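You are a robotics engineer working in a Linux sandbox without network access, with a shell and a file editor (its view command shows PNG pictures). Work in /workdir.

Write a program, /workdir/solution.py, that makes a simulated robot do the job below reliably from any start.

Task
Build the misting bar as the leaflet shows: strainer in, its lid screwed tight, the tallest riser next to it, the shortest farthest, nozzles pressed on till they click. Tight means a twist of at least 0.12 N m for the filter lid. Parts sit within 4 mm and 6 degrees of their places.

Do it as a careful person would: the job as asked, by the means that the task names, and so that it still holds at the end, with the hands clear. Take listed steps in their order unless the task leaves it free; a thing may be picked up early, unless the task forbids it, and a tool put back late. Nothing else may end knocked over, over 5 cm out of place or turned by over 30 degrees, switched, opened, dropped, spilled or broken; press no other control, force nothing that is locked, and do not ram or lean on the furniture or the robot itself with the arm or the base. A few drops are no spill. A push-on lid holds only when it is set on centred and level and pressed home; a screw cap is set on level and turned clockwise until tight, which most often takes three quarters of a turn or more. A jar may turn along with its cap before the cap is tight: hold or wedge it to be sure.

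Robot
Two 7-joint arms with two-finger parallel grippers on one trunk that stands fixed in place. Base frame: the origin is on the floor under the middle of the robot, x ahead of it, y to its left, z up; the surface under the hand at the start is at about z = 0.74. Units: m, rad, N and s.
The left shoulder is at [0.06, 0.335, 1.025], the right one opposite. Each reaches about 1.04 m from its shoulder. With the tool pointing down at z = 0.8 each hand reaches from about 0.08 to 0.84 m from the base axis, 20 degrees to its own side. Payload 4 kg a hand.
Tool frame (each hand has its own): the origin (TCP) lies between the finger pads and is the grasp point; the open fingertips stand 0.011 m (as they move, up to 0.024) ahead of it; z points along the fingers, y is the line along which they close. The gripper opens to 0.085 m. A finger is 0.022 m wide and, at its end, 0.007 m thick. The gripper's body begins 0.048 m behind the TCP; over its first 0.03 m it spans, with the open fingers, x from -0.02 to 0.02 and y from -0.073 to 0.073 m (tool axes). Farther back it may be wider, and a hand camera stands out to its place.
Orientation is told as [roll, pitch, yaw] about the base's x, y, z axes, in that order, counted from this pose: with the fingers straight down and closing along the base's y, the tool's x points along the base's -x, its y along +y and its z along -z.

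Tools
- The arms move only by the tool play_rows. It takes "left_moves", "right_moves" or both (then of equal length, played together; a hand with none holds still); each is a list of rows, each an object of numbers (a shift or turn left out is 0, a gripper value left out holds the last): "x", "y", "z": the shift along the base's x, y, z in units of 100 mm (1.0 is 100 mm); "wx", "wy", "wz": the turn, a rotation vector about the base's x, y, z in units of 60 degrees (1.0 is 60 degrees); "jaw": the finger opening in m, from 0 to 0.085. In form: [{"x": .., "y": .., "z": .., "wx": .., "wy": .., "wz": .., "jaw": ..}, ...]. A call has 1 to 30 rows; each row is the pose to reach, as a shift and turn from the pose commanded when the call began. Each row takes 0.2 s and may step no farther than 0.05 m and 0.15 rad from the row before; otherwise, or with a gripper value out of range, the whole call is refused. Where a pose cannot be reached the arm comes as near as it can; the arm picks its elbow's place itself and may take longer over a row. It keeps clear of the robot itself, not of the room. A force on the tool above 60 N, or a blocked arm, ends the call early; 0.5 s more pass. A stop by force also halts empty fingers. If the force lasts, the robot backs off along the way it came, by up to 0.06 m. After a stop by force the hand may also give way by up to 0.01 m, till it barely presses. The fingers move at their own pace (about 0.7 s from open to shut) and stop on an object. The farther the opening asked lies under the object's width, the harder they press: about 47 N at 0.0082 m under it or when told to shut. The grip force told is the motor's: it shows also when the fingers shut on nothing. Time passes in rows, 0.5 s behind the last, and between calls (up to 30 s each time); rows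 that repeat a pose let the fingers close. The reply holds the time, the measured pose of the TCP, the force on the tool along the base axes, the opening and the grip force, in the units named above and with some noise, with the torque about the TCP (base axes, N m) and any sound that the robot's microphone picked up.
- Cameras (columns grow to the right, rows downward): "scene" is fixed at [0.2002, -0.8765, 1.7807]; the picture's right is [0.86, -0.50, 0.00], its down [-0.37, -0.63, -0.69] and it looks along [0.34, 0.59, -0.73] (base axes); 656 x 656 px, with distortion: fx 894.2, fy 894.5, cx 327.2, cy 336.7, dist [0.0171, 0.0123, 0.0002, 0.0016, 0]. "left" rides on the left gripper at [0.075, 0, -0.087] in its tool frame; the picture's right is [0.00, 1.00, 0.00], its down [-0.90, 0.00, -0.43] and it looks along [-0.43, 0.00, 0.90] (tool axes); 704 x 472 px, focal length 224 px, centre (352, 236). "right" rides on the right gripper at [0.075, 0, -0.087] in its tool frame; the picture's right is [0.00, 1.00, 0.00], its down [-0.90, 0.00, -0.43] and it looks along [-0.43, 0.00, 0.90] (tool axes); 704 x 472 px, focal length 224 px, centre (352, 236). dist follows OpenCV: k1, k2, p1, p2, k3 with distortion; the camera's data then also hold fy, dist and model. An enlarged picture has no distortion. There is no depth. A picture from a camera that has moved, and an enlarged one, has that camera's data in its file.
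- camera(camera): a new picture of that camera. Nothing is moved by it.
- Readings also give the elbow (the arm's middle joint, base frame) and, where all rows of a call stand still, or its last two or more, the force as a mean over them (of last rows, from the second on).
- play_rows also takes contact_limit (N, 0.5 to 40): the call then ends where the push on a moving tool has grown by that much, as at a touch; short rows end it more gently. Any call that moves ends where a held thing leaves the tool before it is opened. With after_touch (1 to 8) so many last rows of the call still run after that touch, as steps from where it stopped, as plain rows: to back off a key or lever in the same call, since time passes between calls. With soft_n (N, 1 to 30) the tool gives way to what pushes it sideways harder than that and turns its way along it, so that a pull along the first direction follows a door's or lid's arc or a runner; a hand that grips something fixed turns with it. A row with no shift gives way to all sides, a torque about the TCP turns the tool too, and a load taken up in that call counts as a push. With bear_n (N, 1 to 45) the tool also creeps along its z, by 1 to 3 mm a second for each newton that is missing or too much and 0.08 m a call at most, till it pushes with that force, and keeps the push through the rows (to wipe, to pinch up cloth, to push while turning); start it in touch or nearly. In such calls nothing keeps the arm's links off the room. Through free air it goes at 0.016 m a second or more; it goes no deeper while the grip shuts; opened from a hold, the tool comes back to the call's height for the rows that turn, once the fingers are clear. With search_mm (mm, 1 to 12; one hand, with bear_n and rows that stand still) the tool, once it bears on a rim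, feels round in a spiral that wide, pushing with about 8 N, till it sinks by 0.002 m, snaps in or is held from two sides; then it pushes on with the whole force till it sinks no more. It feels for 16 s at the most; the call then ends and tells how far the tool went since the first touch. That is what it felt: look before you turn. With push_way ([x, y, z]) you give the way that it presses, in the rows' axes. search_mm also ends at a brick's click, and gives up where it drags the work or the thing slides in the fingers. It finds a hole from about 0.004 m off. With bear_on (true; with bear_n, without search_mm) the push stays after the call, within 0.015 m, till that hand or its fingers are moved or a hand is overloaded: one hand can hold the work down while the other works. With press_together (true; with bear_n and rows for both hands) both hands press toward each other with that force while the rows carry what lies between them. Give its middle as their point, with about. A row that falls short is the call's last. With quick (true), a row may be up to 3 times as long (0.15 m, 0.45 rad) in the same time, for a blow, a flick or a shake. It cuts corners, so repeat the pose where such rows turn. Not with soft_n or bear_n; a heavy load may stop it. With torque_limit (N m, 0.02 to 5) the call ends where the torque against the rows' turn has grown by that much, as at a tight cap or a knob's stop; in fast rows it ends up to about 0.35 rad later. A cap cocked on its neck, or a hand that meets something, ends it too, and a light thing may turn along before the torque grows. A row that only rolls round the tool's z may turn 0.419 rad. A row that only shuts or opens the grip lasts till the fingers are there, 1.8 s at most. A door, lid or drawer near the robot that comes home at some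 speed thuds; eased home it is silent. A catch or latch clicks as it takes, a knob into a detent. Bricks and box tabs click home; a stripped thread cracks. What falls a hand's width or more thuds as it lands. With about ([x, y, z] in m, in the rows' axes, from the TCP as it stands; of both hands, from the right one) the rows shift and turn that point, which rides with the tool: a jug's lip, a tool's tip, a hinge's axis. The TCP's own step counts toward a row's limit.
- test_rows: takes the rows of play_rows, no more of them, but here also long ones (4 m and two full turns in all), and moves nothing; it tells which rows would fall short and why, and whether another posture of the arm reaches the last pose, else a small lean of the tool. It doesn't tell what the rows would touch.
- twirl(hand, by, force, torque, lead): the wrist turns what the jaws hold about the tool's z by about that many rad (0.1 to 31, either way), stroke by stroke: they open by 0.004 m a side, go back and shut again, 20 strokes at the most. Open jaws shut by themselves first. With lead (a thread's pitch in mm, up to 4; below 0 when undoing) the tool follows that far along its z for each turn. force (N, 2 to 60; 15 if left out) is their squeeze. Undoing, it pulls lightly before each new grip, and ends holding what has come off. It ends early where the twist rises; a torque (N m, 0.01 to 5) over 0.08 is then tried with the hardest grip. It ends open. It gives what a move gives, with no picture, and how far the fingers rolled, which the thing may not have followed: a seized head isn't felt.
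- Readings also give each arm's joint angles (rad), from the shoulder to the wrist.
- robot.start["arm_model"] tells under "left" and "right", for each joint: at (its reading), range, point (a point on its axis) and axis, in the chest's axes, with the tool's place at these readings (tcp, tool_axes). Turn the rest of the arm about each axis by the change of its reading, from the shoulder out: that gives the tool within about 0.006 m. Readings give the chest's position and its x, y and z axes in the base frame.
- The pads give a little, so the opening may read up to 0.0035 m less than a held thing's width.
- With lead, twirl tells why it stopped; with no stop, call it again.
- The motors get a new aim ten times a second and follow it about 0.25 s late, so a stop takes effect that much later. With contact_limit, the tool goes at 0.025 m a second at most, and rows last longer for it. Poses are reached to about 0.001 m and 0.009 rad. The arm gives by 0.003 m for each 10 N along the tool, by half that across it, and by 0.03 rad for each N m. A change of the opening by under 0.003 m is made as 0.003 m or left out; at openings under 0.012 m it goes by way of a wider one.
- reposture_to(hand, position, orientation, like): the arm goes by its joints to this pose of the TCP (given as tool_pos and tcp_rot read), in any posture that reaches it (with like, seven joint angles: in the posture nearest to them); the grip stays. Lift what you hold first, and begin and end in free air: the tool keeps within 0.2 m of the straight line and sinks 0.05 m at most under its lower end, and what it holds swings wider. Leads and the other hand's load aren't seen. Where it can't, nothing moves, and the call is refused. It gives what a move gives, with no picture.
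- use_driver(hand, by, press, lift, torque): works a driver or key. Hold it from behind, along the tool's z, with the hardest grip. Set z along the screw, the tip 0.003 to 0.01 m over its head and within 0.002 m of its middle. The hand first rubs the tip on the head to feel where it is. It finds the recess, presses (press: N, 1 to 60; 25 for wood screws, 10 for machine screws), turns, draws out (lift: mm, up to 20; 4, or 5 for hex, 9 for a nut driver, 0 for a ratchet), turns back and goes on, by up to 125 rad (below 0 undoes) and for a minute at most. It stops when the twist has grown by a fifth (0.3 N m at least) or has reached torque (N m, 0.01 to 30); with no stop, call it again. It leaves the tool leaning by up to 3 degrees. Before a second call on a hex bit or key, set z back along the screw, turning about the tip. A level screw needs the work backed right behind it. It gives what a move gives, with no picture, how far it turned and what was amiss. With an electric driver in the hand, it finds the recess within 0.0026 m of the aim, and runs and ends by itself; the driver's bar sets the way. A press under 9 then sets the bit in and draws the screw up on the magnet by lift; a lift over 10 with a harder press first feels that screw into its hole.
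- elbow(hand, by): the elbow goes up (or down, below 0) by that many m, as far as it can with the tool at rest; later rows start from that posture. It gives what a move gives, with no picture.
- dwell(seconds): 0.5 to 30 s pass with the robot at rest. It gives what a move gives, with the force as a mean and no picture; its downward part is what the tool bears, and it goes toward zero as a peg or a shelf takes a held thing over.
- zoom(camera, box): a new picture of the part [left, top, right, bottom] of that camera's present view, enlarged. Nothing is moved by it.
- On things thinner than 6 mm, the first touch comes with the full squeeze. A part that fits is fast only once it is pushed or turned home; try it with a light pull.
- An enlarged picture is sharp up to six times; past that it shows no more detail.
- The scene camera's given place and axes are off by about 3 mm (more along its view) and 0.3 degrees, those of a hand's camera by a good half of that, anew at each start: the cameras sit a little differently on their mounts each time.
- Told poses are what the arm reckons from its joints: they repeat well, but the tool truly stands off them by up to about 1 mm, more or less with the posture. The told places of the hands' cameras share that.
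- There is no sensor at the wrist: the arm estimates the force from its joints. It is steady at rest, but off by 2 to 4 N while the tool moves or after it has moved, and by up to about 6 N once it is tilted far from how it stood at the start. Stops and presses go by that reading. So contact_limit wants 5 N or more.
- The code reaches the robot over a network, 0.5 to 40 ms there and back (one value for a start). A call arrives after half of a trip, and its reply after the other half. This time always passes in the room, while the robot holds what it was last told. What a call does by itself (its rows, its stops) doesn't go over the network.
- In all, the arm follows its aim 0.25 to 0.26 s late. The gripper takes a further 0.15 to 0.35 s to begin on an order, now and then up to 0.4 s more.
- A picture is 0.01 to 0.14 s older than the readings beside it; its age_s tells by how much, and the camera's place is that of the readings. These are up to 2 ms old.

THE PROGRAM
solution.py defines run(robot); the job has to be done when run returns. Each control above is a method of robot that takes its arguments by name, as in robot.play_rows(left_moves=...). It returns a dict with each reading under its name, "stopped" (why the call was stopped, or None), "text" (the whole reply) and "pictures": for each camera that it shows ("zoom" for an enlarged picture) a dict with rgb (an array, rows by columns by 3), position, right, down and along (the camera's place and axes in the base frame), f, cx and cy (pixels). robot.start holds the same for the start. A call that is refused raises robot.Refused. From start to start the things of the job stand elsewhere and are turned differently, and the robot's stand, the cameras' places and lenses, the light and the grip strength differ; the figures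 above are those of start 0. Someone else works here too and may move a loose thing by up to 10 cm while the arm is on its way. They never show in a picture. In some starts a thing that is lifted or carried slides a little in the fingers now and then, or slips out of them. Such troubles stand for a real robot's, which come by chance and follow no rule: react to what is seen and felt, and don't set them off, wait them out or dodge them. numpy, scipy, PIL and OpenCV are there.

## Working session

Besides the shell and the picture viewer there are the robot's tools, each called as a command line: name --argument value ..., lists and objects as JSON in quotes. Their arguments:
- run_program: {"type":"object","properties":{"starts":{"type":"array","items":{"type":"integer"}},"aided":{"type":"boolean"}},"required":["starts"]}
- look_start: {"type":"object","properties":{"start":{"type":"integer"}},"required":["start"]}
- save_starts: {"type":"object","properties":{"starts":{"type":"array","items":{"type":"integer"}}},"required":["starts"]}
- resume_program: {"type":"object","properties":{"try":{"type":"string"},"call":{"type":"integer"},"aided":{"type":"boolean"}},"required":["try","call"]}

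Start 0 reads:
clock: 0.0
left_tool_pos: [0.441, 0.1292, 1.055]
left_tcp_rot: [0.0, 0.0, 0.0]
left_wrist_force: [0.0, 0.0, 0.0]
left_ft_torque: [0.0, 0.0, 0.0]
left_finger_gap: 0.0853
left_grasp_force: 0.1
left_joint angles: [0.059, 0.358, -0.611, 1.459, 0.206, 1.389, 2.464]
left_elbow: [0.204, 0.3279, 1.4198]
right_tool_pos: [0.4968, -0.2206, 1.0303]
right_tcp_rot: [0.0, 0.0, 0.002]
right_wrist_force: [0.0, 0.0, 0.0]
right_ft_torque: [0.0, 0.0, 0.0]
right_finger_gap: 0.0853
right_grasp_force: 0.0
right_joint angles: [-0.339, 0.511, -0.941, 1.45, 0.414, 1.388, 2.527]
right_elbow: [0.247, -0.4039, 1.394]
chest position: [0.0001, 0.0, 1.0245]
chest axes: [[1.0, 0.0004, 0.0], [-0.0004, 1.0, 0.0], [0.0, 0.0, 1.0]]
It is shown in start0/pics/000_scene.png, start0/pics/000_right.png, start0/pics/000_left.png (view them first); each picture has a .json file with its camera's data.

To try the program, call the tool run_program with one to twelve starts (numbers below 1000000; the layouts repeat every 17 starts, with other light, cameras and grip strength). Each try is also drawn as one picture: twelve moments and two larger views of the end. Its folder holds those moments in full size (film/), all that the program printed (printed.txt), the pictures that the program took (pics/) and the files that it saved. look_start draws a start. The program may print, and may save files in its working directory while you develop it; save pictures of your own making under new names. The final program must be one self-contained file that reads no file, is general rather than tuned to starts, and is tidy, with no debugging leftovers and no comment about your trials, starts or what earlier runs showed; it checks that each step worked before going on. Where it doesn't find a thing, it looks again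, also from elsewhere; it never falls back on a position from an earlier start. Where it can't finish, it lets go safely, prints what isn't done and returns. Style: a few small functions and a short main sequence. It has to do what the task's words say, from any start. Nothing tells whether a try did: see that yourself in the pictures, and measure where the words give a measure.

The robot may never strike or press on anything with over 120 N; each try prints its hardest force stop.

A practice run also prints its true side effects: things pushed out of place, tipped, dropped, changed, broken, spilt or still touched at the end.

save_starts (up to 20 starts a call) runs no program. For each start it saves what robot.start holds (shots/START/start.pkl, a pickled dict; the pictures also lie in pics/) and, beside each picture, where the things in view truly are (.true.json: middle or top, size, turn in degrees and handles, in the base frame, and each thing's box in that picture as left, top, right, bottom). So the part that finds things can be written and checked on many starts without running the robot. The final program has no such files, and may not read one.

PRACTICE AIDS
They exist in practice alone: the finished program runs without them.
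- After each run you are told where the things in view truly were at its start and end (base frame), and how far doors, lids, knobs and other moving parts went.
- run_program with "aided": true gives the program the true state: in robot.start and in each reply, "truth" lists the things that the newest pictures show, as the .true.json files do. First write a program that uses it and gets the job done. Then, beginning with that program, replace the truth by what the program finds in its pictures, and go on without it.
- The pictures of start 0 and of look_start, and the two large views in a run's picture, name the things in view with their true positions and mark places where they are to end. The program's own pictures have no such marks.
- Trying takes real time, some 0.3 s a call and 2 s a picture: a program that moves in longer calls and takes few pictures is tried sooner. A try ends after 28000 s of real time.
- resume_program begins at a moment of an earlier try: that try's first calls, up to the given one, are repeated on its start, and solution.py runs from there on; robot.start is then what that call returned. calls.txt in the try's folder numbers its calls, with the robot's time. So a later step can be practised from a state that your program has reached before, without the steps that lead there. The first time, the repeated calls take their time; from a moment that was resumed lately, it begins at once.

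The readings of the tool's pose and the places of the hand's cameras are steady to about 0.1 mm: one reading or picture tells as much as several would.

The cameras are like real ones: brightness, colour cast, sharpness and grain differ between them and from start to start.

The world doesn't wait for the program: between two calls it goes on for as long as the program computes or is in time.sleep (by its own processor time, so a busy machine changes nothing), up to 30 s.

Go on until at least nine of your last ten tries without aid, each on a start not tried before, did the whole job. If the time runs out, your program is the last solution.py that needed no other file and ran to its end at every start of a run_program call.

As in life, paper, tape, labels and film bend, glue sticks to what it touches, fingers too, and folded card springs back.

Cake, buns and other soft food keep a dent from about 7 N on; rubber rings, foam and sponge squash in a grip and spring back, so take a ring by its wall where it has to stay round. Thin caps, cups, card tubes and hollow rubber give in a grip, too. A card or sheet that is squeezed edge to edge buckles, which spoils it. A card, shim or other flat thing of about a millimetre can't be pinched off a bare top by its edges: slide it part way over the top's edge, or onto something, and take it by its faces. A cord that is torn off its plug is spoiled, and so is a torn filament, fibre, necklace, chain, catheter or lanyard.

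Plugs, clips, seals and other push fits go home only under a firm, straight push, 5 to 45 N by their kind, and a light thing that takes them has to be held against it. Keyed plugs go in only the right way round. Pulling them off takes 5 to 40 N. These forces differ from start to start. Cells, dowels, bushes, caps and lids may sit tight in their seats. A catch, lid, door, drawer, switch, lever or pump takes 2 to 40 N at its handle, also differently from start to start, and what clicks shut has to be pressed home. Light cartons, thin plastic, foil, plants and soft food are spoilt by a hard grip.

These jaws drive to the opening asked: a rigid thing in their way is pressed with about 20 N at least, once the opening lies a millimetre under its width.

```bash
cd /workdir; ls -laR . | head -50; cat start0/pics/*.json; nproc; python3 -c "import numpy, scipy, cv2; print(numpy.__version__, scipy.__version__, cv2.__version__)"
```

```text
.:
total 16
drwxr-xr-x  4 agent agent 4096 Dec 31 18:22 .
drwxr-xr-x 22 root  root  4096 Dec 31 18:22 ..
drwxr-xr-x  2 agent agent 4096 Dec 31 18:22 pics
drwxr-xr-x  3 agent agent 4096 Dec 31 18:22 start0

./pics:
total 8
drwxr-xr-x 2 agent agent 4096 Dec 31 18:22 .
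drwxr-xr-x 4 agent agent 4096 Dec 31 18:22 ..

./start0:
total 12
drwxr-xr-x 3 agent agent 4096 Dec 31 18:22 .
drwxr-xr-x 4 agent agent 4096 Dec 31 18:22 ..
drwxr-xr-x 2 agent agent 4096 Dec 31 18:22 pics

./start0/pics:
total 1400
drwxr-xr-x 2 agent agent   4096 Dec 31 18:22 .
drwxr-xr-x 3 agent agent   4096 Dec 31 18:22 ..
-rw-r--r-- 1 agent agent    195 Jan  1  1970 000_left.json
-rw-r--r-- 1 agent agent 425701 Jan  1  1970 000_left.png
-rw-r--r-- 1 agent agent    195 Jan  1  1970 000_right.json
-rw-r--r-- 1 agent agent 420583 Jan  1  1970 000_right.png
-rw-r--r-- 1 agent agent    276 Jan  1  1970 000_scene.json
-rw-r--r-- 1 agent agent 563830 Jan  1  1970 000_scene.png
{"position": [0.3659, 0.1286, 1.1426], "right": [0.0002, 1.0, 0.0004], "down": [0.9022, -0.0004, 0.4313], "along": [0.4313, 0.0002, -0.9022], "f": 224.2, "cx": 352.0, "cy": 236.0, "age_s": 0.014}{"position": [0.4222, -0.2197, 1.1175], "right": [-0.0002, 1.0, 0.0006], "down": [0.902, -0.0001, 0.4318], "along": [0.4318, 0.0007, -0.902], "f": 224.2, "cx": 352.0, "cy": 236.0, "age_s": 0.039}{"position": [0.2002, -0.8765, 1.7807], "right": [0.8649, -0.5019, 0.0], "down": [-0.3656, -0.6301, -0.6851], "along": [0.3438, 0.5925, -0.7285], "f": 894.2, "cx": 327.2, "cy": 336.7, "fy": 894.5, "dist": [0.0171, 0.0123, 0.0002, 0.0016, 0], "model": "radial", "age_s": 0.027}2
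2.3.5 1.16.1 4.12.0
```

View /workdir/start0/pics/000_scene.png

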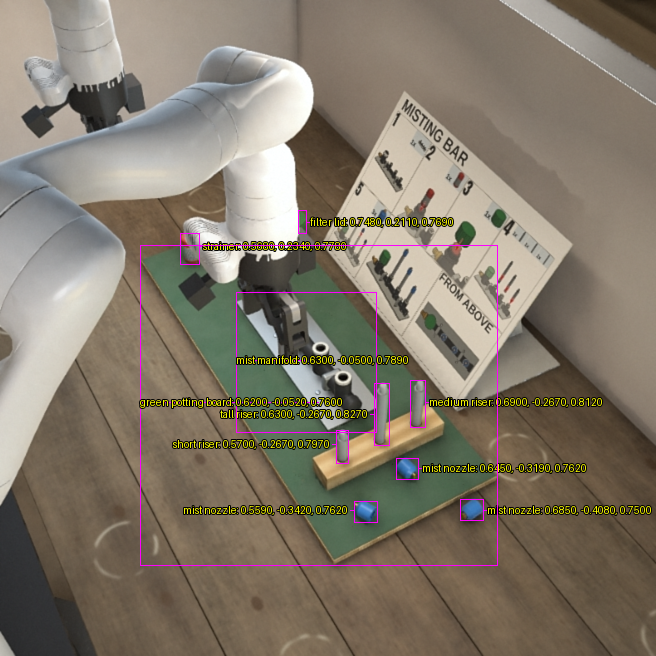

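View /workdir/start0/pics/000_right.png

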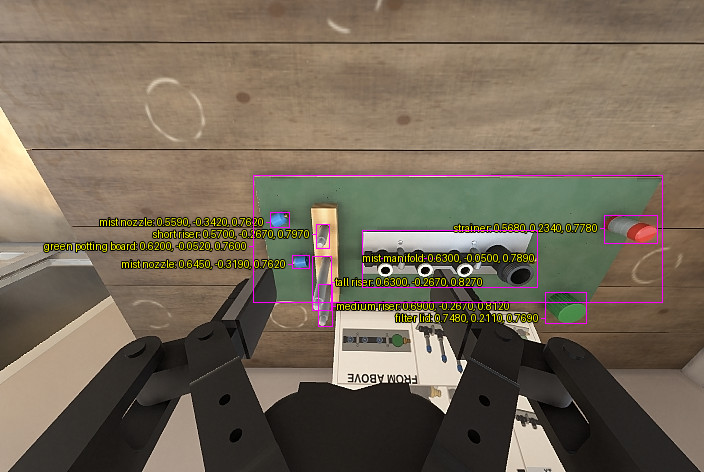

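View /workdir/start0/pics/000_left.png

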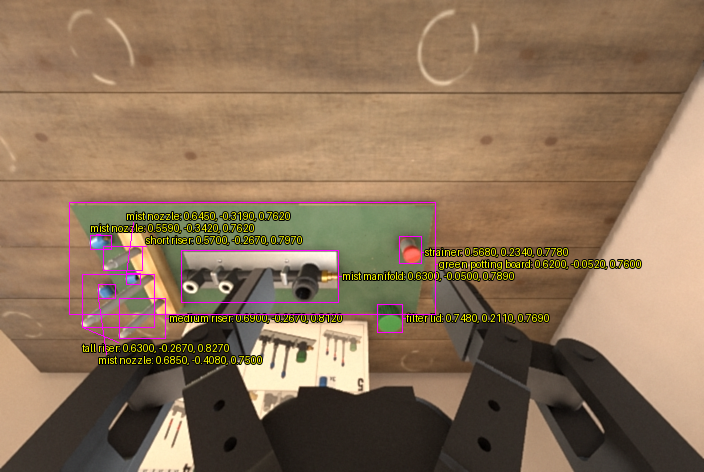

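save_starts --starts '[0,1,2,3,4,5,6,7,8,9,10,11,12,13,14,15,16]'

```text
shots/0: start.pkl, pics/000_scene.true.json, pics/000_right.true.json, pics/000_left.true.json
shots/1: start.pkl, pics/000_scene.true.json, pics/000_right.true.json, pics/000_left.true.json
shots/2: start.pkl, pics/000_scene.true.json, pics/000_right.true.json, pics/000_left.true.json
shots/3: start.pkl, pics/000_scene.true.json, pics/000_right.true.json, pics/000_left.true.json
shots/4: start.pkl, pics/000_scene.true.json, pics/000_right.true.json, pics/000_left.true.json
shots/5: start.pkl, pics/000_scene.true.json, pics/000_right.true.json, pics/000_left.true.json
shots/6: start.pkl, pics/000_scene.true.json, pics/000_right.true.json, pics/000_left.true.json
shots/7: start.pkl, pics/000_scene.true.json, pics/000_right.true.json, pics/000_left.true.json
shots/8: start.pkl, pics/000_scene.true.json, pics/000_right.true.json, pics/000_left.true.json
shots/9: start.pkl, pics/000_scene.true.json, pics/000_right.true.json, pics/000_left.true.json
shots/10: start.pkl, pics/000_scene.true.json, pics/000_right.true.json, pics/000_left.true.json
shots/11: start.pkl, pics/000_scene.true.json, pics/000_right.true.json, pics/000_left.true.json
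shots/12: start.pkl, pics/000_scene.true.json, pics/000_right.true.json, pics/000_left.true.json
shots/13: start.pkl, pics/000_scene.true.json, pics/000_right.true.json, pics/000_left.true.json
shots/14: start.pkl, pics/000_scene.true.json, pics/000_right.true.json, pics/000_left.true.json
shots/15: start.pkl, pics/000_scene.true.json, pics/000_right.true.json, pics/000_left.true.json
shots/16: start.pkl, pics/000_scene.true.json, pics/000_right.true.json, pics/000_left.true.json
```

```bash
cd /workdir; ls shots/0 shots/0/pics; cat shots/0/pics/000_scene.true.json; echo; python3 -c "
import pickle
s=pickle.load(open('shots/0/start.pkl','rb'))
for k,v in s.items():
    if k=='pictures':
        for c,p in v.items(): print(c,{a:(b if a!='rgb' else b.shape) for a,b in p.items()})
    else: print(k,repr(v))
"
```

```text
shots/0:
pics
start.pkl

shots/0/pics:
000_left.json
000_left.png
000_left.true.json
000_right.json
000_right.png
000_right.true.json
000_scene.json
000_scene.png
000_scene.true.json
{"time_s": 0.0, "things": [{"name": "strainer", "centre": [0.568, 0.234, 0.778], "size": [0.029, 0.029, 0.052], "yaw": -95.0, "tilt": 0, "foot_top_z": [0.752, 0.804], "box": [180, 233, 199, 264]}, {"name": "tall riser", "centre": [0.63, -0.267, 0.827], "size": [0.015, 0.015, 0.142], "yaw": -90.0, "tilt": 0, "foot_top_z": [0.756, 0.898], "box": [374, 383, 389, 445]}, {"name": "medium riser", "centre": [0.69, -0.267, 0.812], "size": [0.015, 0.015, 0.112], "yaw": -90.0, "tilt": 0, "foot_top_z": [0.756, 0.868], "box": [410, 380, 425, 427]}, {"name": "short riser", "centre": [0.57, -0.267, 0.797], "size": [0.015, 0.015, 0.082], "yaw": -90.0, "tilt": 0, "foot_top_z": [0.756, 0.838], "box": [336, 430, 348, 463]}, {"name": "filter lid", "centre": [0.748, 0.211, 0.769], "size": [0.051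, 0.051, 0.034], "yaw": -97.0, "tilt": 0, "foot_top_z": [0.752, 0.786], "box": [298, 210, 306, 233]}, {"name": "mist nozzle", "centre": [0.559, -0.342, 0.762], "size": [0.021, 0.021, 0.028], "yaw": 116.0, "tilt": 90, "foot_top_z": [0.752, 0.773], "box": [354, 501, 377, 522]}, {"name": "mist nozzle", "centre": [0.645, -0.319, 0.762], "size": [0.021, 0.021, 0.028], "yaw": -79.0, "tilt": 90, "foot_top_z": [0.752, 0.773], "box": [396, 458, 418, 479]}, {"name": "mist nozzle", "centre": [0.685, -0.408, 0.75], "size": [0.021, 0.021, 0.028], "yaw": -82.0, "tilt": 90, "foot_top_z": [0.736, 0.765], "box": [460, 499, 483, 520]}, {"name": "mist manifold", "centre": [0.63, -0.05, 0.789], "size": [0.303, 0.09, 0.075], "yaw": -90.0, "tilt": 0, "foot_top_z": [0.752, 0.827], "box": [236, 292, 376, 432]}, {"name": "green potting board", "centre": [0.62, -0.052, 0.76], "size": [0.66, 0.26, 0.04], "yaw": -90.0, "tilt": 0, "foot_top_z": [0.74, 0.78], "box": [140, 245, 497, 565]}]}
stopped None
text 'clock: 0.0\nleft_tool_pos: [0.441, 0.1292, 1.055]\nleft_tcp_rot: [0.0, 0.0, 0.0]\nleft_wrist_force: [0.0, 0.0, 0.0]\nleft_ft_torque: [0.0, 0.0, 0.0]\nleft_finger_gap: 0.0853\nleft_grasp_force: 0.1\nleft_joint angles: [0.059, 0.358, -0.611, 1.459, 0.206, 1.389, 2.464]\nleft_elbow: [0.204, 0.3279, 1.4198]\nright_tool_pos: [0.4968, -0.2206, 1.0303]\nright_tcp_rot: [0.0, 0.0, 0.002]\nright_wrist_force: [0.0, 0.0, 0.0]\nright_ft_torque: [0.0, 0.0, 0.0]\nright_finger_gap: 0.0853\nright_grasp_force: 0.0\nright_joint angles: [-0.339, 0.511, -0.941, 1.45, 0.414, 1.388, 2.527]\nright_elbow: [0.247, -0.4039, 1.394]\nchest position: [0.0001, 0.0, 1.0245]\nchest axes: [[1.0, 0.0004, 0.0], [-0.0004, 1.0, 0.0], [0.0, 0.0, 1.0]]'
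clock 0.0
left_tool_pos [0.441, 0.1292, 1.055]
left_tcp_rot [0.0, 0.0, 0.0]
left_wrist_force [0.0, 0.0, 0.0]
left_ft_torque [0.0, 0.0, 0.0]
left_finger_gap 0.0853
left_grasp_force 0.1
left_joint angles [0.059, 0.358, -0.611, 1.459, 0.206, 1.389, 2.464]
left_elbow [0.204, 0.3279, 1.4198]
right_tool_pos [0.4968, -0.2206, 1.0303]
right_tcp_rot [0.0, 0.0, 0.002]
right_wrist_force [0.0, 0.0, 0.0]
right_ft_torque [0.0, 0.0, 0.0]
right_finger_gap 0.0853
right_grasp_force 0.0
right_joint angles [-0.339, 0.511, -0.941, 1.45, 0.414, 1.388, 2.527]
right_elbow [0.247, -0.4039, 1.394]
chest position [0.0001, 0.0, 1.0245]
chest axes [[1.0, 0.0004, 0.0], [-0.0004, 1.0, 0.0], [0.0, 0.0, 1.0]]
scene {'position': array([ 0.2002, -0.8765,  1.7807]), 'right': array([ 0.8649, -0.5019,  0.    ]), 'down': array([-0.3656, -0.6301, -0.6851]), 'along': array([ 0.3438,  0.5925, -0.7285]), 'f': 894.2, 'cx': 327.2, 'cy': 336.7, 'fy': 894.5, 'dist': array([0.0171, 0.0123, 0.0002, 0.0016, 0.    ]), 'model': 'radial', 'age_s': 0.027, 'rgb': (656, 656, 3)}
right {'position': array([ 0.4222, -0.2197,  1.1175]), 'right': array([-2.e-04,  1.e+00,  6.e-04]), 'down': array([ 9.020e-01, -1.000e-04,  4.318e-01]), 'along': array([ 4.318e-01,  7.000e-04, -9.020e-01]), 'f': 224.2, 'cx': 352.0, 'cy': 236.0, 'age_s': 0.039, 'rgb': (472, 704, 3)}
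left {'position': array([0.3659, 0.1286, 1.1426]), 'right': array([2.e-04, 1.e+00, 4.e-04]), 'down': array([ 9.022e-01, -4.000e-04,  4.313e-01]), 'along': array([ 4.313e-01,  2.000e-04, -9.022e-01]), 'f': 224.2, 'cx': 352.0, 'cy': 236.0, 'age_s': 0.014, 'rgb': (472, 704, 3)}
arm_model {'left': {'at': [0.05882, 0.35832, -0.61052, 1.4591, 0.20577, 1.38858, 2.4644], 'range': [[-3.05433, 3.05433], [-2.19911, 2.19911], [-3.05433, 3.05433], [0.03491, 2.53073], [-3.05433, 3.05433], [-2.04204, 2.04204], [-3.05433, 3.05433]], 'point': [[0.06, 0.33, -0.1284], [0.0603, 0.3354, 0.0], [0.1343, 0.3374, 0.197], [0.2043, 0.328, 0.3953], [0.3604, 0.1946, 0.3588], [0.4415, 0.1293, 0.3396], [0.4413, 0.1291, 0.1722]], 'axis': [[0.0, 0.0, -1.0], [0.0588, 0.9983, 0.0], [0.3501, -0.0206, 0.9365], [0.5842, 0.7863, -0.2011], [0.7667, -0.6159, -0.1812], [0.6263, 0.7796, -0.0001], [-0.0001, 0.0, -1.0]], 'slides': [False, False, False, False, False, False, False], 'tcp': [0.4413, 0.1291, 0.0301], 'tool_axes': [[-1.0, -0.0004, 0.0001], [-0.0004, 1.0, 0.0], [-0.0001, 0.0, -1.0]]}, 'right': {'at': [-0.33877, 0.51086, -0.94038, 1.45037, 0.41329, 1.38823, 2.52759], 'range': [[-3.05433, 3.05433], [-2.19911, 2.19911], [-3.05433, 3.05433], [0.03491, 2.53073], [-3.05433, 3.05433], [-2.04204, 2.04204], [-3.05433, 3.05433]], 'point': [[0.06, -0.33, -0.1284], [0.0582, -0.3351, 0.0], [0.1531, -0.3753, 0.1835], [0.2472, -0.4044, 0.3695], [0.4116, -0.2812, 0.3343], [0.4966, -0.2209, 0.3151], [0.4966, -0.2208, 0.1476]], 'axis': [[0.0, 0.0, 1.0], [0.3323, 0.9432, 0.0], [-0.4612, 0.1625, -0.8723], [-0.4687, 0.7901, 0.395], [-0.8034, -0.5672, 0.1813], [-0.5768, 0.8169, -0.0001], [-0.0003, -0.0001, 1.0]], 'slides': [False, False, False, False, False, False, False], 'tcp': [0.4966, -0.2207, 0.0056], 'tool_axes': [[-1.0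, -0.0007, -0.0003], [-0.0007, 1.0, 0.0001], [0.0003, 0.0001, -1.0]]}}
```

```bash
cd /workdir; python3 -c "
import json,glob
for s in range(17):
    d={}
    for c in ['scene','left','right']:
        t=json.load(open(f'shots/{s}/pics/000_{c}.true.json'))
        print(s,c,type(t), len(t))
        break
" | head -3
python3 -c "
from PIL import Image
import numpy as np
for g in range(2):
    W=Image.new('RGB',(656*3,656*3))
    for i in range(9):
        s=g*9+i
        if s>16: break
        W.paste(Image.open(f'shots/{s}/pics/000_scene.png'),((i%3)*656,(i//3)*656))
    W.save(f'/tmp/sheet{g}.png')
"
```

```text
0 scene <class 'dict'> 2
1 scene <class 'dict'> 2
2 scene <class 'dict'> 2
```

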